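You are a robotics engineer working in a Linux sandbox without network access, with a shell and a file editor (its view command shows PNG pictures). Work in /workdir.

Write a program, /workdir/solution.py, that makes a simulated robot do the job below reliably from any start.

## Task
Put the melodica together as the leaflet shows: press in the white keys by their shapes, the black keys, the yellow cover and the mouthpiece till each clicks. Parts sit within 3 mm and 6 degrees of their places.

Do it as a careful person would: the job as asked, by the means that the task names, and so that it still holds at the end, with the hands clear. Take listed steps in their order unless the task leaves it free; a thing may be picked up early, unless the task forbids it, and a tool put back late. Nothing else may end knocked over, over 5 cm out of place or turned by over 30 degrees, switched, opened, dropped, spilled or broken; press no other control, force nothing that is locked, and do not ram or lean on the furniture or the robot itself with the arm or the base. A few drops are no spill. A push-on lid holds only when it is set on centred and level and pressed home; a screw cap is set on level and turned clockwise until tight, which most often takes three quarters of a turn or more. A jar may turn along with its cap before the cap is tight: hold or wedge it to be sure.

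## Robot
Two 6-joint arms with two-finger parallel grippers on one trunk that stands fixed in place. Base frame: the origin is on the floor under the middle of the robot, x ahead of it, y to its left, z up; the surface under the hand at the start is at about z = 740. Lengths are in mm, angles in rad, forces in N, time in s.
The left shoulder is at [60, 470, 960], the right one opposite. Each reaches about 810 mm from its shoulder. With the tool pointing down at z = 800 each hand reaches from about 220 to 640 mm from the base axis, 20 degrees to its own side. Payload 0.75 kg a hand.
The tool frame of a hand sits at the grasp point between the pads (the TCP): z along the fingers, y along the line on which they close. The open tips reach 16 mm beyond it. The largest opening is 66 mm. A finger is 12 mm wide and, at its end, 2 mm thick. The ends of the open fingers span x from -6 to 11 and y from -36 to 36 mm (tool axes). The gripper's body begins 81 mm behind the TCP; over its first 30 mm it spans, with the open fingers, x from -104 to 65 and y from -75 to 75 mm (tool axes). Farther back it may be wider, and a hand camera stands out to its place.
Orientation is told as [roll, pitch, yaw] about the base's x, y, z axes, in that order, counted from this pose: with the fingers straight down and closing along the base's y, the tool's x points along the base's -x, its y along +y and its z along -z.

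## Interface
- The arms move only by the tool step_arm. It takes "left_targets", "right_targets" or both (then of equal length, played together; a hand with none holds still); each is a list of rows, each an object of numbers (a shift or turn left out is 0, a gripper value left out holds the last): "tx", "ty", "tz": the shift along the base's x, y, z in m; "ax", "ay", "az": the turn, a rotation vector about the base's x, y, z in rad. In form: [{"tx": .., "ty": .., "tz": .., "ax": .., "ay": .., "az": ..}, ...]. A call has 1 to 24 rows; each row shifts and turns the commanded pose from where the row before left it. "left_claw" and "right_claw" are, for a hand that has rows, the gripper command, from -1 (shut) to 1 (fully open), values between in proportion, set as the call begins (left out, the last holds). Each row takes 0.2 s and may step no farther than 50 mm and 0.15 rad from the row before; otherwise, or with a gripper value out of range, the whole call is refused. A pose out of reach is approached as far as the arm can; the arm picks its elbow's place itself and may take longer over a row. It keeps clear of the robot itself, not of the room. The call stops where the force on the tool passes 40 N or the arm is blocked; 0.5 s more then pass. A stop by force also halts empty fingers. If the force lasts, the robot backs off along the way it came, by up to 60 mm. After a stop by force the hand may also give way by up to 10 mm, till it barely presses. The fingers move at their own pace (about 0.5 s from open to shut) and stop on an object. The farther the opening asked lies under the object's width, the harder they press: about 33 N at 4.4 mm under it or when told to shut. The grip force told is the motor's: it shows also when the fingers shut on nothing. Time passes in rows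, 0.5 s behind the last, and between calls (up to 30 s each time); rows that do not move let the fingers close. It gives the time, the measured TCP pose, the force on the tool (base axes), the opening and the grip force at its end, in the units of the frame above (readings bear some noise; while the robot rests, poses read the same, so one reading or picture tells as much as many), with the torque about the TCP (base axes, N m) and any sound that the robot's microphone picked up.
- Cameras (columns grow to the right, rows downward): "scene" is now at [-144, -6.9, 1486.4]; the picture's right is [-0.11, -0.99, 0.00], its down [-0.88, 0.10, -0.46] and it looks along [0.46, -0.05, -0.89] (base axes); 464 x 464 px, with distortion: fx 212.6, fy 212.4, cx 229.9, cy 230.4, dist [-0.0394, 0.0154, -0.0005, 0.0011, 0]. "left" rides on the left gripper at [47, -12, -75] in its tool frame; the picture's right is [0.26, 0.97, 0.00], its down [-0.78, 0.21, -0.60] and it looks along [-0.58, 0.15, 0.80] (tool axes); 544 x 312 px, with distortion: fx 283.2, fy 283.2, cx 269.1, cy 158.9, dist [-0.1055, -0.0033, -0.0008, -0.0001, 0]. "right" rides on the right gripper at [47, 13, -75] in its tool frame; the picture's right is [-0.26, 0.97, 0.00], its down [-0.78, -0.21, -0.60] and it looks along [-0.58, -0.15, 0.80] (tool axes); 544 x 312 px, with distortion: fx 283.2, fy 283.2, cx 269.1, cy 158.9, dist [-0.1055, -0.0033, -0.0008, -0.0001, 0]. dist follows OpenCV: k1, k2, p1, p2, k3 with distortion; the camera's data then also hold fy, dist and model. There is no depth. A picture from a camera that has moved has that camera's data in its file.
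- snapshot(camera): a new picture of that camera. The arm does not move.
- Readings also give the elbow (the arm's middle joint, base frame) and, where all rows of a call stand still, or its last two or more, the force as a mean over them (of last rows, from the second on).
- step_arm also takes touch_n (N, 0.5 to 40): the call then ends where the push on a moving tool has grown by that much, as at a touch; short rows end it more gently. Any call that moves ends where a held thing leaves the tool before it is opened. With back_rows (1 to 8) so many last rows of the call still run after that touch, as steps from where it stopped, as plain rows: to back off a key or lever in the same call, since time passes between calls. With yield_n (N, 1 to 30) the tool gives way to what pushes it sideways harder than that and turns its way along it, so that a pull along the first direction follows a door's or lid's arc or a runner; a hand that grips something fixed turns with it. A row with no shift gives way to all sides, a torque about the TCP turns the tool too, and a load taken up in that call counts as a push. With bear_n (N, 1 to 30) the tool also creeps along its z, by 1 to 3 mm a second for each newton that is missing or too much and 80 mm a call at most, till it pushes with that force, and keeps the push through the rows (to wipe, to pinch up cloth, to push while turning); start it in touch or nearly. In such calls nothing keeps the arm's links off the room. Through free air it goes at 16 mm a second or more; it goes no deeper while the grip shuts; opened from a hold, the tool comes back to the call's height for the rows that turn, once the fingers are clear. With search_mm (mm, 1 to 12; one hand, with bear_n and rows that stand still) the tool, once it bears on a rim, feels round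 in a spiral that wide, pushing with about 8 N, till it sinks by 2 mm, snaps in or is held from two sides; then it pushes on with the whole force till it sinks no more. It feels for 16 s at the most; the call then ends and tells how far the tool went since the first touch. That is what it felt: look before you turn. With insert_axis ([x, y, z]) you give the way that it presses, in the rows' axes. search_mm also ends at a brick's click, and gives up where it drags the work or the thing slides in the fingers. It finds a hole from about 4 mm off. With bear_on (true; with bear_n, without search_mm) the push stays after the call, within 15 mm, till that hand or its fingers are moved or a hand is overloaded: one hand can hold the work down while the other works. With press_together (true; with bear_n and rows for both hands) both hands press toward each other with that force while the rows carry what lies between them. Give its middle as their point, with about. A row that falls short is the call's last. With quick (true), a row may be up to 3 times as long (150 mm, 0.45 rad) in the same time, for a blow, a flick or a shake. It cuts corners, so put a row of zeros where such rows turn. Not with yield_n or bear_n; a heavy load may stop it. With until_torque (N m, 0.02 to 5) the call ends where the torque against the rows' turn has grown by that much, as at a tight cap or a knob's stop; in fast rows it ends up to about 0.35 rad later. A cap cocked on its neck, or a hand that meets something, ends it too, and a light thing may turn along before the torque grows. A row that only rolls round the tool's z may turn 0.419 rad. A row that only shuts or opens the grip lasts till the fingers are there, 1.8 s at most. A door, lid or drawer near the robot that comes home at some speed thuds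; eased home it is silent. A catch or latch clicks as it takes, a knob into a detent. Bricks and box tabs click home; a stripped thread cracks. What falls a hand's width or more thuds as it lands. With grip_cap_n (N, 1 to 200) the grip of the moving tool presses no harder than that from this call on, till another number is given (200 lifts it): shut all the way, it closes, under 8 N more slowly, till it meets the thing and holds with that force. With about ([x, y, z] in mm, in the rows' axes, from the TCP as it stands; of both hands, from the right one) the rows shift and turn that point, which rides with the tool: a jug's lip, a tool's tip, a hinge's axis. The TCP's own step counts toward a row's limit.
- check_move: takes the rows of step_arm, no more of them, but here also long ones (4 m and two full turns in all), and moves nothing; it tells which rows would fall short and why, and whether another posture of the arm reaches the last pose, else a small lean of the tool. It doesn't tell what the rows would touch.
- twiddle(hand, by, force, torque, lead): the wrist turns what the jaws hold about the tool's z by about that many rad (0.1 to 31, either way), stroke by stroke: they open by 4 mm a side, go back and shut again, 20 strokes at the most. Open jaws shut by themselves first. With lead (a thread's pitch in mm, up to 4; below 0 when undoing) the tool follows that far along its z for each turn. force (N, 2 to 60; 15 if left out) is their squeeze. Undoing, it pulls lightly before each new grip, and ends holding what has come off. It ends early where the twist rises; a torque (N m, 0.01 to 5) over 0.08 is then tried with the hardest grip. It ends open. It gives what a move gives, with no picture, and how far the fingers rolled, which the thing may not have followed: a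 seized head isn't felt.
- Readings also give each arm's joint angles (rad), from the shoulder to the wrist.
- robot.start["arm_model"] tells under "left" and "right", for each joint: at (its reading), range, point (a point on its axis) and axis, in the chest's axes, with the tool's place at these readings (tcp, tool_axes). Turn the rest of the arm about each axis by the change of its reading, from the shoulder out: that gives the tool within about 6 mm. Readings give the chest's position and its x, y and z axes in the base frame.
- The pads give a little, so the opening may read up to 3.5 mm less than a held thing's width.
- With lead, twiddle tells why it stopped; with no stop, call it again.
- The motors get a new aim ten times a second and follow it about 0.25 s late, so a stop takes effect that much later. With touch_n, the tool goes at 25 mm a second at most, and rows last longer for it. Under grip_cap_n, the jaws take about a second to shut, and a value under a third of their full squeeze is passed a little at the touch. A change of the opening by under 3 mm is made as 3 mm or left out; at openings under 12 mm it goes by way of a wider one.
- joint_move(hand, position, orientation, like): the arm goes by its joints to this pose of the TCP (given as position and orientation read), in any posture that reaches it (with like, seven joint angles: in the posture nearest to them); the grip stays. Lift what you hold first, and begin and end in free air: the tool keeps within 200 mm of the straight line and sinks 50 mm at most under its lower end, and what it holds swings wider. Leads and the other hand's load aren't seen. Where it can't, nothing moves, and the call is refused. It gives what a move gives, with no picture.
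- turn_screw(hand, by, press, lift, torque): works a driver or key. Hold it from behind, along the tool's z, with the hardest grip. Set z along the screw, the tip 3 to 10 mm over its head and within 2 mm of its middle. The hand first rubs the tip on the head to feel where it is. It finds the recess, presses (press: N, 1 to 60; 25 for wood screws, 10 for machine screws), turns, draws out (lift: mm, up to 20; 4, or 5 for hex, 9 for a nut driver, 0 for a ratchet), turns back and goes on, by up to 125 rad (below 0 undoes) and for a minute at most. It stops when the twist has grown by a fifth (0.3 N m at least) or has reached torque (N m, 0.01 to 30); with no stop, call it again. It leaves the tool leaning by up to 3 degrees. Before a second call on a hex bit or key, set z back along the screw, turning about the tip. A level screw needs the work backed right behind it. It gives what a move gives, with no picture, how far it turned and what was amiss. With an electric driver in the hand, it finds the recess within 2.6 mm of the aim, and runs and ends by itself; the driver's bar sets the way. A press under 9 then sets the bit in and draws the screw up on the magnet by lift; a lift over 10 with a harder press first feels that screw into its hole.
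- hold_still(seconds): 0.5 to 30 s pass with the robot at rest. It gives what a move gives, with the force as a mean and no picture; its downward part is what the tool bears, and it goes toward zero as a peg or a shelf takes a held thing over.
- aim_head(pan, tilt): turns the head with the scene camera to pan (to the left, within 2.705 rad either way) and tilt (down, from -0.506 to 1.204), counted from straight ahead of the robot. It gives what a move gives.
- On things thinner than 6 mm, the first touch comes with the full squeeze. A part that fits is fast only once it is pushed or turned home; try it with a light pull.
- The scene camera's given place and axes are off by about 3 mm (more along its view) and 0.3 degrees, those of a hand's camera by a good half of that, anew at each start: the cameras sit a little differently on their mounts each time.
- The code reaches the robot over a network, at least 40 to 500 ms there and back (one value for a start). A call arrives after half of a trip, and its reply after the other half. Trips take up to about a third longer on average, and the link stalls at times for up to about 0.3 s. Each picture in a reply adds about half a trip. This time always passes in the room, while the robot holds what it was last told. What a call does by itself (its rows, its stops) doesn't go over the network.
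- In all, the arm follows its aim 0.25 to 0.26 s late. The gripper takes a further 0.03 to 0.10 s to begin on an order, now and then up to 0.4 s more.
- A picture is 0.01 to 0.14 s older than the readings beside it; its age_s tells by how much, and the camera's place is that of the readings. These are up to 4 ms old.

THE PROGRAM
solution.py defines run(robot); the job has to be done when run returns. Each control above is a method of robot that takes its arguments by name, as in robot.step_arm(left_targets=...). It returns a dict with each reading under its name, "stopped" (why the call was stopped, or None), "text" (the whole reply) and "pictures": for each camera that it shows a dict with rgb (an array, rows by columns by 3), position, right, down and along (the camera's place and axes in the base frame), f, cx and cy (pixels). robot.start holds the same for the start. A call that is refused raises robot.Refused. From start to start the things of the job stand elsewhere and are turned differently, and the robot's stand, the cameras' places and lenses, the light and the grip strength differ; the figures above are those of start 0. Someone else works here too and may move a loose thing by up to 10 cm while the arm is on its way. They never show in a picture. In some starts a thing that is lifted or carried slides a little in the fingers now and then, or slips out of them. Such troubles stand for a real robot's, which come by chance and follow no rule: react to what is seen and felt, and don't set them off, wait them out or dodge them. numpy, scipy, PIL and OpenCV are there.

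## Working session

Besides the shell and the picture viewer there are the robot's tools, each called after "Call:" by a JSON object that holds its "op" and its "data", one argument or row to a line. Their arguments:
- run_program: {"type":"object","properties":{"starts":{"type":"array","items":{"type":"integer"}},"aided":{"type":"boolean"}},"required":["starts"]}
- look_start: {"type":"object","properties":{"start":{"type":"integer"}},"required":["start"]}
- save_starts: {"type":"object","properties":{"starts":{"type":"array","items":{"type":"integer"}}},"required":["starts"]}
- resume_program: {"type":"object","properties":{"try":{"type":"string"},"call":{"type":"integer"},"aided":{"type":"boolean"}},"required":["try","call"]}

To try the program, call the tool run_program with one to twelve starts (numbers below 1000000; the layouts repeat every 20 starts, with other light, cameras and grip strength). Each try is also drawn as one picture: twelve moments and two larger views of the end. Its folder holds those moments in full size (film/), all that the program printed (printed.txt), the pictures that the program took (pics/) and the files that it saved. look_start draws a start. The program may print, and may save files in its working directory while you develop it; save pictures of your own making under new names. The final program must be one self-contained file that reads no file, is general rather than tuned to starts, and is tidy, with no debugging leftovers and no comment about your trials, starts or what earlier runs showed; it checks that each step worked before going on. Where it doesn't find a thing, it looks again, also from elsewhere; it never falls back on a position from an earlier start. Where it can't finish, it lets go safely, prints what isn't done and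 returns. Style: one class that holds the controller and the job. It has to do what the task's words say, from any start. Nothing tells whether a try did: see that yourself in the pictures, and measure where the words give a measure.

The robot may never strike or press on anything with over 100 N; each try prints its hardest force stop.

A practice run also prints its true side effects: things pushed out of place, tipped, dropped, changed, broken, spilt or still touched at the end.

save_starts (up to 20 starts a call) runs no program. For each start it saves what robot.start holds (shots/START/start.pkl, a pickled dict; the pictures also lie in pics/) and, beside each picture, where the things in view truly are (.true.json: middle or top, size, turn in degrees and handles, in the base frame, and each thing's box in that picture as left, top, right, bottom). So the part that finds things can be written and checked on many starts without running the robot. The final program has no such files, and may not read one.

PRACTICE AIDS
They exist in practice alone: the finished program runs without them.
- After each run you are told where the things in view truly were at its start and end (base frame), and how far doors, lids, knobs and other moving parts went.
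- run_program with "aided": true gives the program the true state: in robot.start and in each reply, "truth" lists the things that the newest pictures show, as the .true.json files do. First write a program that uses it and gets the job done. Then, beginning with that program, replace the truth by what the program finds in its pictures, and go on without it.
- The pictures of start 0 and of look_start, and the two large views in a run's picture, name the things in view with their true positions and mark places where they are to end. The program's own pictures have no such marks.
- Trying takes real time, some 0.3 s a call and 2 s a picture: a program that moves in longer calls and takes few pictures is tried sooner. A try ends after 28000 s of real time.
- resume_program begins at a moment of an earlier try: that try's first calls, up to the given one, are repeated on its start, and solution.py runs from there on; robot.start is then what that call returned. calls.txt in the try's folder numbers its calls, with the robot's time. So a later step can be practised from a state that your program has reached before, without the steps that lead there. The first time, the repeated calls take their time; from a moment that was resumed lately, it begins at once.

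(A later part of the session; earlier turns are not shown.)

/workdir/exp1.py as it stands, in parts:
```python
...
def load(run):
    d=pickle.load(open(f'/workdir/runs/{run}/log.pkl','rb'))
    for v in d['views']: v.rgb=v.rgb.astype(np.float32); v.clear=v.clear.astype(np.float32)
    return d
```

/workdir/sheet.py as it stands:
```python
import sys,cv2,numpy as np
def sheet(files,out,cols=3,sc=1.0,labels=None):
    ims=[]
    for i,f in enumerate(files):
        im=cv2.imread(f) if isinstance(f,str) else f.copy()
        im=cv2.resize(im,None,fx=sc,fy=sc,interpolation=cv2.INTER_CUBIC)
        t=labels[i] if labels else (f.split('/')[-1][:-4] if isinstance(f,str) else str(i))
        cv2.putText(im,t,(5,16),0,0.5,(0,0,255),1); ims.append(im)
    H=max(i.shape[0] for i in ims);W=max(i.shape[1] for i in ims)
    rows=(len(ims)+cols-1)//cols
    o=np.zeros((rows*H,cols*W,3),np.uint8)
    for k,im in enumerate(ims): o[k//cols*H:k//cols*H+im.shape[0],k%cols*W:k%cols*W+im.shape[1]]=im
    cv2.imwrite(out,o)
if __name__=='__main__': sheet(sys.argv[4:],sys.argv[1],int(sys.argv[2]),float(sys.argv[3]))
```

```bash
cd /workdir; cut -c1-170 runs/006_start0/trace.txt | awk 'NR<=22 && NR%2==0 || NR>22 && (NR%3==0 || $2!="None")'; cat > a10.py <<'E'
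from exp1 import *
d=load('006_start0'); V=d['views']
print([(i,v.tag) for i,v in enumerate(V)])
I=[2,3,7,11,12,14,18,20,23,27,28,29]
sheet([(V[i].rgb*255).astype(np.uint8)[::-1,::-1,::-1] for i in I],'v/a.jpg',3,1.1,[str(i) for i in I])
E
python3 a10.py
```

```text
jm right None err [-0.13  1.62 -1.79 -0.24  0.03 -0.17] dq [ 3.93  8.48 -6.03 -8.63  4.45 12.  ] t2.3
jm right None err [-2.3  -0.42 -0.01 -0.45  0.58 -0.15] dq [ 1.91  2.69 -4.94  3.74 14.25  4.59] t3.5
jm right None err [-0.96  0.2  -1.82  0.13  0.06  0.23] dq [ 2.16  0.33  5.34 -0.32 -6.41  4.93] t3.8
jm right None err [-2.81  0.65  1.96  0.44  0.35  0.15] dq [  3.57 -10.93   9.73   8.81  -2.14   4.18] t2.7
jm right None err [-1.41 -0.08 -0.01 -0.26  0.06 -0.08] dq [ 3.22 -2.54  2.61 -9.16  1.2  10.8 ] t2.9
jm left None err [  1.26  -2.52 -12.97   1.09   0.41   0.09] dq [  0.82  40.08 -37.35  -5.06  16.02   8.59] t3.0
jm left None err [ 1.99 -0.7   0.6  -0.38 -0.62 -0.36] dq [  3.55   5.34  -4.11 -23.71   7.68  33.43] t2.9
jm left None err [-0.22  3.16 -3.77 -0.47  0.04 -0.04] dq [  3.   -13.93  37.32   0.5  -29.15 -11.64] t2.6
jm left None err [-0.67  3.15 -2.79 -0.16  0.03 -0.38] dq [  4.32 -29.93  67.15  -5.15 -38.39  12.68] t2.6
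jm left None err [ 0.83 -2.89 -1.61 -0.12 -0.03 -0.39] dq [ -0.01  10.14 -10.9   -8.46  -2.56  11.9 ] t2.1
orb None [-1.24 -0.52  1.77 -0.18  0.01 -0.24]
orb None [-4.54 -2.26  0.49 -0.58  0.27  0.19]
orb None [-0.39 -1.33 -0.47 -0.7   0.41  0.28]
orb None [-1.46 -0.97 -2.25  0.49  0.21 -0.07]
orb None [-0.85  3.3   0.03 -0.13  0.55 -0.01]
orb None [ 0.01 -0.02  0.22  0.26  0.2  -0.17]
orb None [-2.7   1.05 -2.03 -0.06  0.26  0.16]
orb None [-0.97  2.23 -0.36 -0.13  0.25 -0.16]
orb None [-1.81 -1.51 -2.28 -0.25  0.25 -0.12]
orb stopped in row 17 (right hand): the force on the tool passed its limit at 174 N (the readings are from after the stop); the commanded pose is now the measured one [  
orb None [-0.22  2.06  2.24 -0.2  -0.18  0.46]
jm right None err [ 3.04  0.07  1.86  0.27 -0.13  0.22] dq [ -4.45   5.2  -12.05   4.87   3.97 -10.4 ] t2.8
[(0, 'scene'), (1, 'white'), (2, 'white'), (3, 'white'), (4, 'white'), (5, 'white'), (6, 'w1'), (7, 'w1'), (8, 'w1'), (9, 'w1'), (10, 'w2'), (11, 'w2'), (12, 'w2'), (13, 'w2'), (14, 'rack'), (15, 'rack'), (16, 'rack'), (17, 'body'), (18, 'body'), (19, 'body'), (20, 'body'), (21, 'body'), (22, 'cover'), (23, 'cover'), (24, 'cover'), (25, 'cover'), (26, 'cover'), (27, 'coverend'), (28, 'coverend'), (29, 'coverend'), (30, 'coverend')]
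```

View /workdir/v/a.jpg

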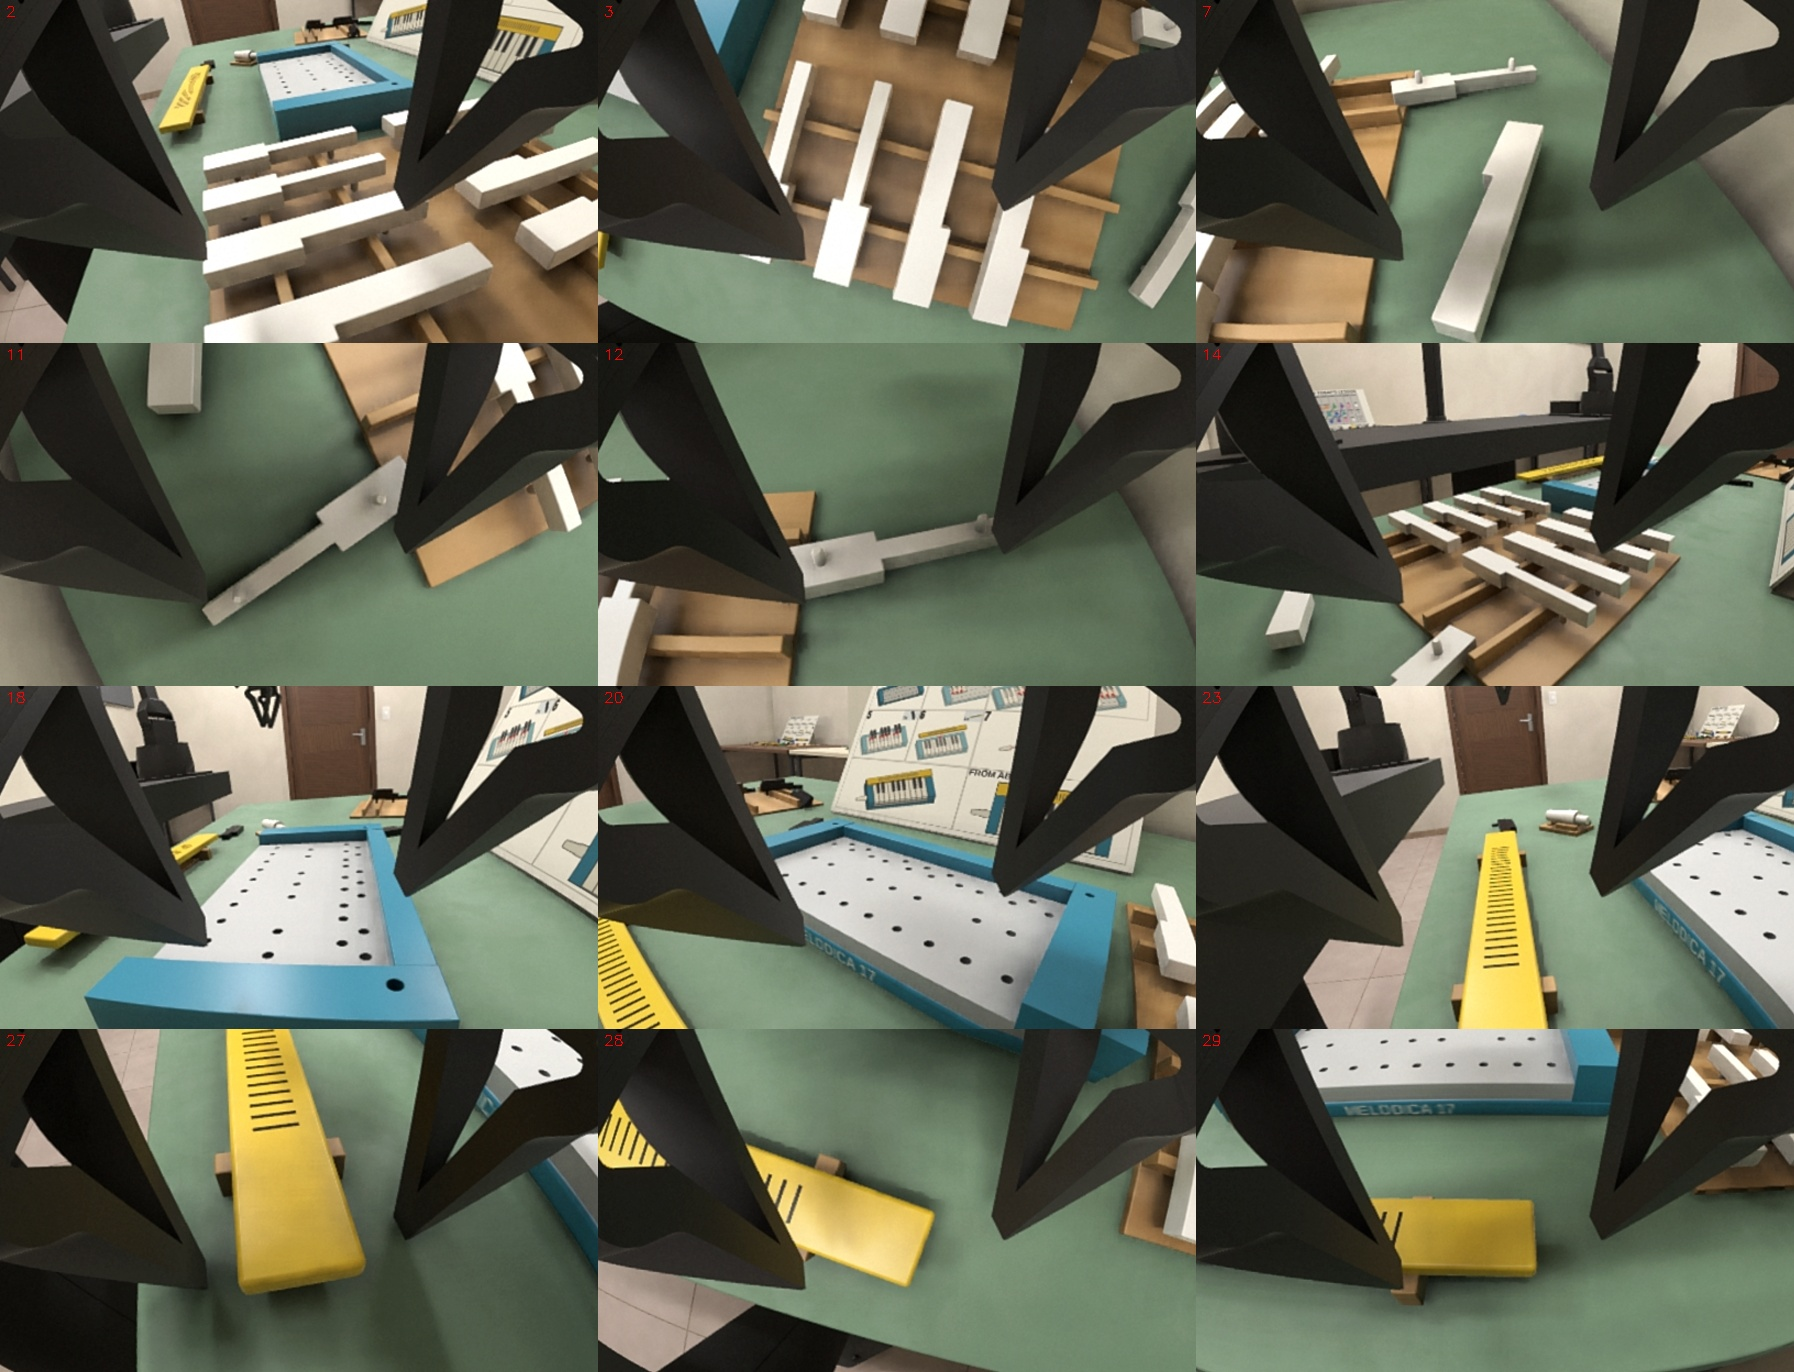

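```bash
cd /workdir && ls && wc -l src/*.py dev.py exp1.py
```

```text
__pycache__
a1.py
a10.py
a2.py
a3.py
a4.py
a5.py
a6.py
a7.py
a8.py
a9.py
dev.py
devlib.py
exp1.py
hyst.pkl
mont.py
pics
plot.py
runs
sheet.py
shots
solution.py
src
start0
util.py
v
  254 src/p1_geometry.py
   46 src/p2_models.py
  257 src/p3_vision.py
  282 src/p5_controller.py
   46 dev.py
   60 exp1.py
  945 total
```

```bash
cd /workdir && cat src/p1_geometry.py src/p2_models.py
```

```text
"""Assemble the melodica with two arms, guided by model fits in the camera pictures.

Lengths are in mm and angles in rad; a pose is a 4 x 4 matrix. The body's frame
has x from the mouthpiece end along the keyboard, y toward the back wall and z
up from the table. Each part's frame lies parallel to it once the part is home.
"""
import itertools
from types import SimpleNamespace as Record

import cv2
import numpy as np
from scipy.spatial import ConvexHull, cKDTree
from scipy.spatial.transform import Rotation

cv2.setNumThreads(1)
norm = np.linalg.norm
DEG = np.pi / 180
UP = np.array([0.0, 0.0, 1.0])
HANDS = ("left", "right")
OTHER = {"left": "right", "right": "left"}
SIDE = {"left": 1.0, "right": -1.0}


# ---------------------------------------------------------------- poses

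def pose(shift=(0, 0, 0), turn=(0, 0, 0)):
    """A pose from a shift and a rotation vector or matrix."""
    turn = np.asarray(turn, float)
    result = np.eye(4)
    result[:3, :3] = turn if turn.ndim == 2 else cv2.Rodrigues(turn)[0]
    result[:3, 3] = shift
    return result


def inverse(p):
    result = np.zeros_like(p)
    result[..., :3, :3] = np.swapaxes(p[..., :3, :3], -1, -2)
    result[..., :3, 3] = -np.einsum("...ji,...j->...i", p[..., :3, :3], p[..., :3, 3])
    result[..., 3, 3] = 1
    return result


def twist(p):
    """Shift and rotation vector of a pose, as six numbers."""
    r = p[:3, :3]
    sine = np.array([r[2, 1] - r[1, 2], r[0, 2] - r[2, 0], r[1, 0] - r[0, 1]]) / 2
    cosine = (np.trace(r) - 1) / 2
    if cosine < -0.9:
        return np.r_[p[:3, 3], Rotation.from_matrix(r).as_rotvec()]
    size = norm(sine) + 1e-15
    return np.r_[p[:3, 3], sine * np.arctan2(size, cosine) / size]


def untwist(six):
    return pose(six[:3], six[3:])


def carry(p, points):
    """Points given in the frame p, told in its parent frame."""
    return np.asarray(points, float) @ p[:3, :3].T + p[:3, 3]


def shifted(p, shift):
    """The pose moved along its parent's axes."""
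    result = p.copy()
    result[..., :3, 3] += shift
    return result


def flat_pose(x, y, z, yaw):
    return pose((x, y, z), (0, 0, yaw))


def yaw_of(p):
    return np.arctan2(p[1, 0], p[0, 0])


def blend(a, b, share):
    return a @ untwist(share * twist(inverse(a) @ b))


def apart(a, b):
    """Distance and angle between two poses."""
    six = twist(inverse(a) @ b)
    return norm(six[:3]), norm(six[3:])


def unit(v):
    return v / (norm(v, axis=-1, keepdims=True) + 1e-12)


def rotations(axis, angles):
    """Rotation matrices about a coordinate axis, for an array of angles."""
    angles = np.asarray(angles, float)
    result = np.zeros(angles.shape + (3, 3))
    i, j = (axis + 1) % 3, (axis + 2) % 3
    result[..., axis, axis] = 1
    result[..., i, i] = result[..., j, j] = np.cos(angles)
    result[..., j, i] = np.sin(angles)
    result[..., i, j] = -result[..., j, i]
    return result


FINGERS_DOWN = np.diag([-1.0, 1.0, -1.0])


def tool_pose(position, orientation=(0, 0, 0)):
    """A tool pose from a position and roll, pitch and yaw as the robot tells them."""
    return pose(position, Rotation.from_euler("xyz", orientation).as_matrix() @ FINGERS_DOWN)


# ---------------------------------------------------------------- arm kinematics

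SHOULDER = {"left": np.array([60.0, 470.0, 960.0]), "right": np.array([60.0, -470.0, 960.0])}
UPPER_ARM, ELBOW_SKEW, FOREARM, HAND_LENGTH = 305.85, 0.19595, 300.0, 199.75
JOINT_LOW = np.array([-2.0, -1.2, 0.40, -2.9, 0.16, -2.92])
JOINT_HIGH = np.array([2.0, 1.19, 2.85, 2.9, 2.12, 2.92])


def forward(hand, q):
    """Tool pose, elbow and wrist for joint angles (any leading dimensions)."""
    q = np.asarray(q, float)
    swing = rotations(2, q[..., 0])
    fore = swing @ rotations(1, q[..., 1] + q[..., 2])
    elbow = SHOULDER[hand] + UPPER_ARM * (swing @ rotations(1, q[..., 1] + ELBOW_SKEW))[..., 2]
    wrist = elbow + FOREARM * fore[..., 2]
    tool = np.zeros(q.shape[:-1] + (4, 4))
    tool[..., :3, :3] = (fore @ rotations(2, q[..., 3]) @ rotations(1, q[..., 4])
                         @ rotations(2, q[..., 5]))
    tool[..., :3, 3] = wrist + HAND_LENGTH * tool[..., :3, 2]
    tool[..., 3, 3] = 1
    return tool, elbow, wrist


def backward(hand, tool):
    """Joint angles for tool poses, elbow up and wrist bent down."""
    reach = tool[..., :3, 3] - HAND_LENGTH * tool[..., :3, 2] - SHOULDER[hand]
    q = np.zeros(tool.shape[:-2] + (6,))
    q[..., 0] = np.arctan2(reach[..., 1], reach[..., 0])
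    cosine = ((reach ** 2).sum(-1) - UPPER_ARM ** 2 - FOREARM ** 2) / (2 * UPPER_ARM * FOREARM)
    bend = np.arccos(np.clip(cosine, -1, 1))
    q[..., 1] = (np.arctan2(norm(reach[..., :2], axis=-1), reach[..., 2]) - ELBOW_SKEW
                 - np.arctan2(FOREARM * np.sin(bend), UPPER_ARM + FOREARM * np.cos(bend)))
    q[..., 2] = bend + ELBOW_SKEW
    fore = rotations(2, q[..., 0]) @ rotations(1, q[..., 1] + q[..., 2])
    rest = np.swapaxes(fore, -1, -2) @ tool[..., :3, :3]
    q[..., 3] = np.arctan2(rest[..., 1, 2], rest[..., 0, 2])
    q[..., 4] = np.arccos(np.clip(rest[..., 2, 2], -1, 1))
    q[..., 5] = np.arctan2(rest[..., 2, 1], -rest[..., 2, 0])
    return q


def joint_room(q):
    """How far the joints are from their nearest limit; below zero out of reach."""
    return np.minimum(q - JOINT_LOW, JOINT_HIGH - q).min(-1)


def weight_torque(q):
    """About what the arm's own weight asks of each joint, in N m."""
    fore = q[..., 1] + q[..., 2]
    s, c = np.sin(fore), np.cos(fore)
    s4, c4, s5, c5 = np.sin(q[..., 3]), np.cos(q[..., 3]), np.sin(q[..., 4]), np.cos(q[..., 4])
    torque = np.zeros_like(q)
    torque[..., 2] = 3.4 * s + 0.74 * (s * c5 + c * c4 * s5)
    torque[..., 1] = 6.1 * np.sin(q[..., 1] + ELBOW_SKEW) + torque[..., 2]
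    torque[..., 3] = -0.74 * s * s4 * s5
    torque[..., 4] = 0.74 * (c * s5 + s * c4 * c5)
    return torque


# ---------------------------------------------------------------- solids

def solid(points):
    """The convex hull of points: its corners, face planes and edges."""
    points = np.asarray(points, float)
    hull = ConvexHull(points)
    edges, faces = [], []
    for i, (simplex, neighbours) in enumerate(zip(hull.simplices, hull.neighbors)):
        for k, j in enumerate(neighbours):
            if j > i and hull.equations[i, :3] @ hull.equations[j, :3] < 0.99999:
                edges.append(points[np.delete(simplex, k)])
                faces.append(hull.equations[[i, j], :3])
    planes = np.unique(hull.equations.round(5) + 0.0, axis=0)
    return Record(corners=points[hull.vertices], planes=planes,
                  edges=np.array(edges), faces=np.array(faces))


def corners_of(xs, ys, zs):
    return np.array(list(itertools.product(xs, ys, zs)), float)


def box(xs, ys, zs):
    return solid(corners_of(xs, ys, zs))


def ring(centre, axis, radius, count=12):
    """Points on a circle or ellipse round a coordinate axis."""
    angles = np.arange(count) * 2 * np.pi / count
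    first, second = np.broadcast_to(radius, 2)
    points = np.tile(np.asarray(centre, float), (count, 1))
    points[:, (axis + 1) % 3] += first * np.cos(angles)
    points[:, (axis + 2) % 3] += second * np.sin(angles)
    return points


def placed(one, p):
    """A solid carried to a pose, without its edges."""
    normals = one.planes[:, :3] @ p[:3, :3].T
    return Record(corners=carry(p, one.corners),
                  planes=np.c_[normals, one.planes[:, 3] - normals @ p[:3, 3]])


def outside(one, points):
    """How far points lie outside a solid at least; below zero within it."""
    return (points @ one.planes[:, :3].T + one.planes[:, 3]).max(-1)


def hidden(points, eye, solids, grow=-0.05):
    """Which points one of the solids hides from the eye."""
    result = np.zeros(len(points), bool)
    for one in solids:
        near = points @ one.planes[:, :3].T + one.planes[:, 3] - grow
        far = one.planes[:, :3] @ eye + one.planes[:, 3] - grow
        slope = near - far
        crossing = near / np.where(np.abs(slope) < 1e-9, 1e-9, slope)
        enter = np.where(slope > -1e-9, crossing, 0).max(1)
        leave = np.where(slope <= -1e-9, crossing, 1).min(1)
        result |= np.maximum(enter, 0) < np.minimum(leave, 1)
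    return result


def shape_of(solids, step):
    """A union of solids with points strung along its outer edges."""
    rows = []
    for one in solids:
        for (a, b), faces in zip(one.edges, one.faces):
            count = max(1, int(round(norm(b - a) / step)))
            along = unit(b - a)
            across = unit(np.cross(faces, along))
            across *= -np.sign((across * faces[::-1]).sum(1))[:, None]
            offsets = one.corners - a
            across *= np.where(np.abs(offsets @ faces.T) < 0.01, offsets @ across.T, 0).max(0)[:, None]
            points = a + np.outer((np.arange(count) + 0.5) / count, b - a)
            for other in solids:
                if other is not one:
                    points = points[outside(other, points) > 0.06]
            rows += [np.r_[point, along, faces.ravel(), across.ravel()] for point in points]
    rows = np.array(rows)
    faces = rows[:, 6:12].reshape(-1, 2, 3)
    corners = np.vstack([one.corners for one in solids])
    return Record(solids=solids, points=rows[:, :3], along=rows[:, 3:6], faces=faces,
                  across=rows[:, 12:].reshape(-1, 2, 3), corners=corners,
                  sharp=(faces[:, 0] * faces[:, 1]).sum(1) < 0.3,
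                  middle=(corners.min(0) + corners.max(0)) / 2)


# ---------------------------------------------------------------- the gripper

TIP = np.array([3.45, 0.0, 15.4])
FULL_OPENING = 66.0


def finger_blades(opening):
    half = opening / 2
    return [solid(np.vstack([corners_of((-1.3, 8.2), s * (half + np.array([0.1, 1.56])), [15.4]),
                             corners_of((-20.4, 18.5), s * (half + np.array([5.3, 25.0])), [-37.15])]))
            for s in (1, -1)]


def finger_solids(opening):
    half = opening / 2
    knuckle = [(-20.4, -37), (18.5, -37), (25.5, -45), (27.5, -51), (24, -58), (17, -74), (-21, -74), (-28, -55)]
    return finger_blades(opening) + [
        solid([(x, s * (half + y), z) for x, z in knuckle for y in (5.3, 26.5)]) for s in (1, -1)]


def palm_solids(hand):
    camera_y = -13 * SIDE[hand]
    housing = [(-121, -121), (-108, -95), (-98, -95), (-58, -113), (-38, -116), (-38, -136), (-78, -141)]
    return [box((-22, 18), (-77, 77), (-99, -72)),
            solid(np.vstack([corners_of((-41, 33), (-25, 25), (-102, -88)),
                             corners_of((-22, 18), (-77, 77), (-99, -88))])),
            box((17, 63), (camera_y - 12, camera_y + 12), (-95, -71)),
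            box((-41, 16), (-26, 26), (-136, -98)),
            solid([(x, y, z) for x, z in housing for y in (-26, 26)]),
            solid(np.vstack([ring((0, 0, z), 2, 45, 8) for z in (-228, -130)]))]


# ---------------------------------------------------------------- the melodica

PITCH = 21.5
PLATE_Z = 24.5
WHITE_ORDER = ("L", "M", "R", "L", "M", "M", "R", "L", "M", "R")
TAIL_X = {"L": -2.75, "M": 0.0, "R": 2.75}
WHITE_X = PITCH * (np.arange(10) - 4.5)
BLACK_X = PITCH * np.array([-4.0, -3, -1, 0, 1, 3, 4])
WHITE_PEG_Y, BLACK_PEG_Y = (-38.0, 34.0), (-1.0, 45.2)
HOLES = np.array([(x, WHITE_PEG_Y[0], PLATE_Z) for x in WHITE_X]
                 + [(x + TAIL_X[kind], WHITE_PEG_Y[1], PLATE_Z) for x, kind in zip(WHITE_X, WHITE_ORDER)]
                 + [(x, y, PLATE_Z) for y in BLACK_PEG_Y for x in BLACK_X])
```

```bash
cd /workdir && cat src/p3_vision.py
```

```text
# ---------------------------------------------------------------- cameras

def camera_pose(picture):
    axes = np.array([picture["right"], picture["down"], picture["along"]], float).T
    return pose(picture["position"], Rotation.from_matrix(axes).as_matrix())


def lens_of(picture):
    """fx, fy, cx, cy and the distortion's k1, k2, p1, p2."""
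    return np.r_[picture["f"], picture.get("fy", picture["f"]), picture["cx"], picture["cy"],
                 np.asarray(picture.get("dist", np.zeros(5)), float)[:4]]


def project(lens, points):
    """Pixels of points given in the camera's frame; those out of its field land far off."""
    fx, fy, cx, cy, k1, k2, p1, p2 = lens
    depth = np.maximum(points[..., 2], 2.0)
    x, y = points[..., 0] / depth, points[..., 1] / depth
    r2 = np.minimum(x * x + y * y, 2.4)
    radial = 1 + k1 * r2 + k2 * r2 * r2
    near = r2 < 2.4
    return np.stack([fx * (x * radial + near * (2 * p1 * x * y + p2 * (r2 + 2 * x * x))) + cx,
                     fy * (y * radial + near * (p1 * (r2 + 2 * y * y) + 2 * p2 * x * y)) + cy], -1)


def pixels_of(view, points):
    return project(view.lens, carry(inverse(view.pose), points))


def rays_of(lens, pixels):
    matrix = np.array([[lens[0], 0, lens[2]], [0, lens[1], lens[3]], [0, 0, 1]])
    flat = cv2.undistortPointsIter(np.asarray(pixels, float).reshape(-1, 1, 2), matrix,
                                   lens[4:].copy(), None, None, (3, 30, 1e-9)).reshape(-1, 2)
    return np.c_[flat, np.ones(len(flat))]


def on_level(view, pixels, z):
    """Where the rays through pixels meet the level z."""
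    rays = rays_of(view.lens, pixels) @ view.pose[:3, :3].T
    eye = view.pose[:3, 3]
    return eye + rays * ((z - eye[2]) / np.minimum(rays[:, 2:], -1e-3))


def sample(image, pixels, border=0.0):
    """The image's values at pixels of any array shape."""
    flat = np.asarray(pixels, np.float32).reshape(-1, 2)
    count = len(flat)
    grid = np.vstack([flat, np.zeros((256 - count % 256, 2), np.float32)]).reshape(-1, 256, 2)
    values = cv2.remap(image, grid, None, cv2.INTER_LINEAR,
                       borderMode=cv2.BORDER_CONSTANT, borderValue=(border,) * 3)
    return values.reshape((-1,) + image.shape[2:])[:count].reshape(pixels.shape[:-1] + image.shape[2:])


def silhouette(view, solids, p=None):
    """Mask of the pixels that solids cover when they stand at the pose p."""
    relative = inverse(view.pose) if p is None else inverse(view.pose) @ p
    mask = np.zeros(view.rgb.shape[:2], np.uint8)
    share = np.linspace(0, 1, 6)[:-1, None, None]
    for one in solids:
        corners = carry(relative, one.corners)
        front, back = corners[corners[:, 2] >= 4], corners[corners[:, 2] < 4]
        if not len(front):
            continue
        cut = (front[:, None, 2:] - 4) / (front[:, None, 2:] - back[None, :, 2:])
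        front = np.vstack([front, (front[:, None] + cut * (back[None] - front[:, None])).reshape(-1, 3)])
        hull = cv2.convexHull((front[:, :2] / front[:, 2:]).astype(np.float32))[:, 0]
        rim = (hull + share * (np.roll(hull, -1, 0) - hull)).transpose(1, 0, 2).reshape(-1, 2)
        rim = project(view.lens, np.c_[rim, np.ones(len(rim))])
        cv2.fillPoly(mask, [np.round(np.clip(rim, -3e4, 3e4) * 16).astype(np.int32)], 1, shift=4)
    return mask


def grown(mask, radius):
    return cv2.dilate(mask.astype(np.uint8), disc(radius))


def disc(radius):
    return cv2.getStructuringElement(cv2.MORPH_ELLIPSE, (2 * radius + 1, 2 * radius + 1))


def pixel_slopes(lens, relative, points):
    """Pixels of a thing's points, and how they move with a shift along each of its axes."""
    seen = carry(relative, points)
    pixels = project(lens, seen)
    moved = project(lens, seen[:, None] + 0.01 * relative[:3, :3].T)
    return pixels, (moved - pixels[:, None]) / 0.01


# ---------------------------------------------------------------- edge fitting

def visible_edges(view, shape, p, creases=True, screens=()):
    """The shape's edge points that the view should show, with their pixels and normals."""
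    relative = inverse(view.pose) @ p
    eye = inverse(relative)[:3, 3]
    facing = np.einsum("nfk,nk->nf", shape.faces, eye - shape.points) > 0
    outline = facing[:, 0] != facing[:, 1]
    index = np.flatnonzero(outline | (creases & shape.sharp & facing.all(1)))
    seen = carry(relative, shape.points[index])
    index = index[(seen[:, 2] > 15) & (sample(view.clear, project(view.lens, seen)) > 0.99)]
    index = index[~hidden(shape.points[index], eye, shape.solids)]
    if len(screens):
        index = index[~hidden(carry(p, shape.points[index]), view.pose[:3, 3], screens, 0.6)]
    points = shape.points[index]
    pixels, slopes = pixel_slopes(view.lens, relative, points)
    tangent = unit(np.einsum("nk,nkc->nc", shape.along[index], slopes))
    normal = tangent[:, ::-1] * [1, -1]
    widths = np.einsum("nfk,nkc,nc->nf", shape.across[index], slopes, normal)
    rise = np.where(facing[index], shape.faces[index] @ p[2, :3], -2)
    normal = normal * np.where(widths[np.arange(len(index)), rise.argmax(1)] > 0, -1, 1)[:, None]
    return Record(points=points, pixels=pixels, normal=normal, tangent=tangent,
                  slope=np.einsum("nkc,nc->nk", slopes, normal), outline=outline[index],
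                  lit=rise.max(1) > 0.75, sharp=shape.sharp[index],
                  width=np.where(facing[index], np.abs(widths), 99).min(1))


def edge_offsets(view, edges, reach, tone):
    """How far along its normal each edge lies in the picture, and how plain it is there."""
    steps = np.arange(-np.ceil(reach) - 1, np.ceil(reach) + 1.1, 0.5)
    line = edges.pixels[:, None] + steps[:, None] * edges.normal[:, None]
    beside = np.array([-1.2, 0, 1.2])[:, None, None, None] * edges.tangent[:, None]
    profile = sample(view.rgb, line + beside).mean(0)
    change = profile[:, 2:] - profile[:, :-2]
    strength = norm(change, axis=-1)
    brighter = change.sum(-1) > 0
    if tone == "dark":
        strength = strength * brighter * np.clip(0.3 / (profile[:, :-2].max(-1) + 0.02), 0.4, 1.6)
    elif tone == "light":
        strength = strength * ~(brighter & edges.lit[:, None])
    strength = strength * (sample(view.clear, line[:, 1:-1]) > 0.5)
    before, middle, after = strength[:, :-2], strength[:, 1:-1], strength[:, 2:]
    peak = (middle >= before) & (middle > after) & (before > 0) & (after > 0) & (middle > 0.025)
    merit = peak * np.sqrt(middle) * np.exp(-0.7 * (steps[2:-2] / reach) ** 2)
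    best = np.arange(len(merit)), merit.argmax(1)
    bend = np.minimum(before[best] - 2 * middle[best] + after[best], -1e-6)
    offset = steps[2:-2][best[1]] + np.clip(0.25 * (before[best] - after[best]) / bend, -0.3, 0.3)
    return offset, middle[best] * peak[best]


def edge_equations(view, shape, p, reach, tone, screens=()):
    """One equation in the pose's twist for each visible edge point, with its weight."""
    edges = visible_edges(view, shape, p, tone != "dark", screens)
    offset, strength = edge_offsets(view, edges, reach, tone)
    weight = np.clip(strength / 0.12, 0, 1)
    if tone != "dark":
        weight = weight * np.where(edges.sharp & (edges.width < 2.5), np.where(edges.lit, 0.5, 0.05), 1)
    if tone == "light" and reach > 3:
        weight = weight * np.where(edges.lit, 1, 0.3)
    return Record(rows=np.c_[edges.slope, np.cross(edges.points, edges.slope)], offset=offset,
                  weight=weight, edges=edges)


def stiffness(shift, turn):
    """Information matrix of a pose that is known to so many mm and degrees."""
    return np.diag(np.r_[np.broadcast_to(shift, 3), np.broadcast_to(turn, 3) * DEG] ** -2.0)


def fit_edges(views, shape, start, prior, tone, reaches=(8, 5, 3, 2, 2), screens=(), mean=None):
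    """Refine a shape's pose so that its edges lie on those in the views.

    The prior, an information matrix in the shape's axes, pulls toward mean
    (the start if left out). The result's share tells how much of the visible
    outline was found where the pose has it.
    """
    p, mean = start, start if mean is None else mean
    information, count, share = prior, 0, 0.0
    for reach in reaches:
        found = [edge_equations(view, shape, p, reach, tone, screens) for view in views]
        rows, offset, weight = (np.concatenate([getattr(one, name) for one in found])
                                for name in ("rows", "offset", "weight"))
        count = len(offset)
        if count < 8:
            return Record(pose=p, share=0.0, count=count, information=prior)
        drift = twist(inverse(mean) @ p)
        step = np.zeros(6)
        for scale in np.maximum(reach * np.array([0.6, 0.4, 0.25, 0.2]), 0.4):
            trust = weight / (1 + ((offset - rows @ step) / scale) ** 2) ** 2 / max(scale, 0.6) ** 2
            information = prior + rows.T @ (rows * trust[:, None])
            step = np.linalg.solve(information, rows.T @ (trust * offset) - prior @ drift)
        p = p @ untwist(step)
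        share = np.mean((weight > 0) * np.exp(-0.5 * ((offset - rows @ step) / 0.9) ** 2))
    return Record(pose=p, share=share, count=count, information=information)


# ---------------------------------------------------------------- the hole plate

def dark_spots(view):
    """Centres of the small dark spots that lie on an even, pale ground."""
    grey = view.rgb.mean(2)
    ground = cv2.morphologyEx(cv2.GaussianBlur(grey, (0, 0), 1), cv2.MORPH_CLOSE, np.ones((27, 27)))
    count, labels, stats, _ = cv2.connectedComponentsWithStats((grey < 0.66 * ground).astype(np.uint8))
    height, width = grey.shape
    spots = []
    for i in range(1, count):
        x, y, w, h, area = stats[i]
        if (not 3 <= area <= 500 or max(w, h) > 3 * min(w, h) or area < 0.45 * w * h
                or min(x, y, width - x - w, height - y - h) < 4):
            continue
        window = np.s_[y - 4:y + h + 4, x - 4:x + w + 4]
        inner = grown(labels[window] == i, 2) > 0
        rim = (grown(inner, 1) > 0) & ~inner
        level = np.median(grey[window][rim])
        colour = view.rgb[window][rim].mean(0)
        if grey[window][rim].min() < 0.72 * level or level < 0.3 or np.ptp(colour) > 0.27 * colour.max():
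            continue
        weight = np.clip((0.87 - grey[window] / level) / 0.45, 0, 1) * inner
        if weight.sum() > 0.8:
            rows, columns = np.mgrid[window]
            spots.append([(weight * columns).sum() / weight.sum(), (weight * rows).sum() / weight.sum()])
    return np.array(spots).reshape(-1, 2)


def fit_points(lens, relative, points, pixels):
    """Refine a thing's pose in the camera's frame from its points' pixels."""
    information = np.eye(6)
    for _ in range(4):
        seen, slopes = pixel_slopes(lens, relative, points)
        slopes = slopes.transpose(0, 2, 1)
        rows = np.concatenate([slopes, np.cross(points[:, None], slopes)], -1).reshape(-1, 6)
        information = rows.T @ rows + stiffness(60, 15)
        relative = relative @ untwist(np.linalg.solve(information, rows.T @ (pixels - seen).ravel()))
    return relative, information


def match_holes(view, spots, body, slack):
    """Tell which holes the spots are, when the body is known to within slack mm."""
    if len(spots) < 9:
        return None
    local = carry(inverse(body), on_level(view, spots, body[2, 3] + PLATE_Z))
    near = (np.abs(local[:, 0]) < 115 + slack) & (np.abs(local[:, 1]) < 55 + slack)
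    spots, local = spots[near], local[near, :2]
    if len(spots) < 9:
        return None
    tree = cKDTree(HOLES[:, :2])
    guesses = []
    for anchor in np.argsort(norm(local - np.median(local, 0), axis=1))[:2]:
        for hole in tree.query_ball_point(local[anchor], slack):
            tries = []
            for turn, scale in itertools.product(np.linspace(-0.15, 0.15, 9), (0.92, 1, 1.08)):
                moved = scale * (local - local[anchor]) @ rotations(2, turn)[:2, :2] + HOLES[hole, :2]
                gap, index = tree.query(moved)
                tries.append((np.exp(-gap ** 2 / 14).sum(), gap < 4, index))
            guesses.append(max(tries, key=lambda one: one[0]))
    best = None
    for _, good, index in sorted(guesses, key=lambda one: -one[0])[:8]:
        relative = inverse(view.pose) @ body
        for limit in (4.0, 2.5, 1.5, 0.8):
            if good.sum() < 6:
                break
            relative, _ = fit_points(view.lens, relative, HOLES[index[good]], spots[good])
            gap, index = cKDTree(project(view.lens, carry(relative, HOLES))).query(spots)
            good = gap < limit
        else:
            if good.sum() >= max(9, 0.75 * len(spots)) and (best is None or good.sum() > len(best.pixels)):
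                best = Record(relative=relative, points=HOLES[index[good]], pixels=spots[good])
    return best
```

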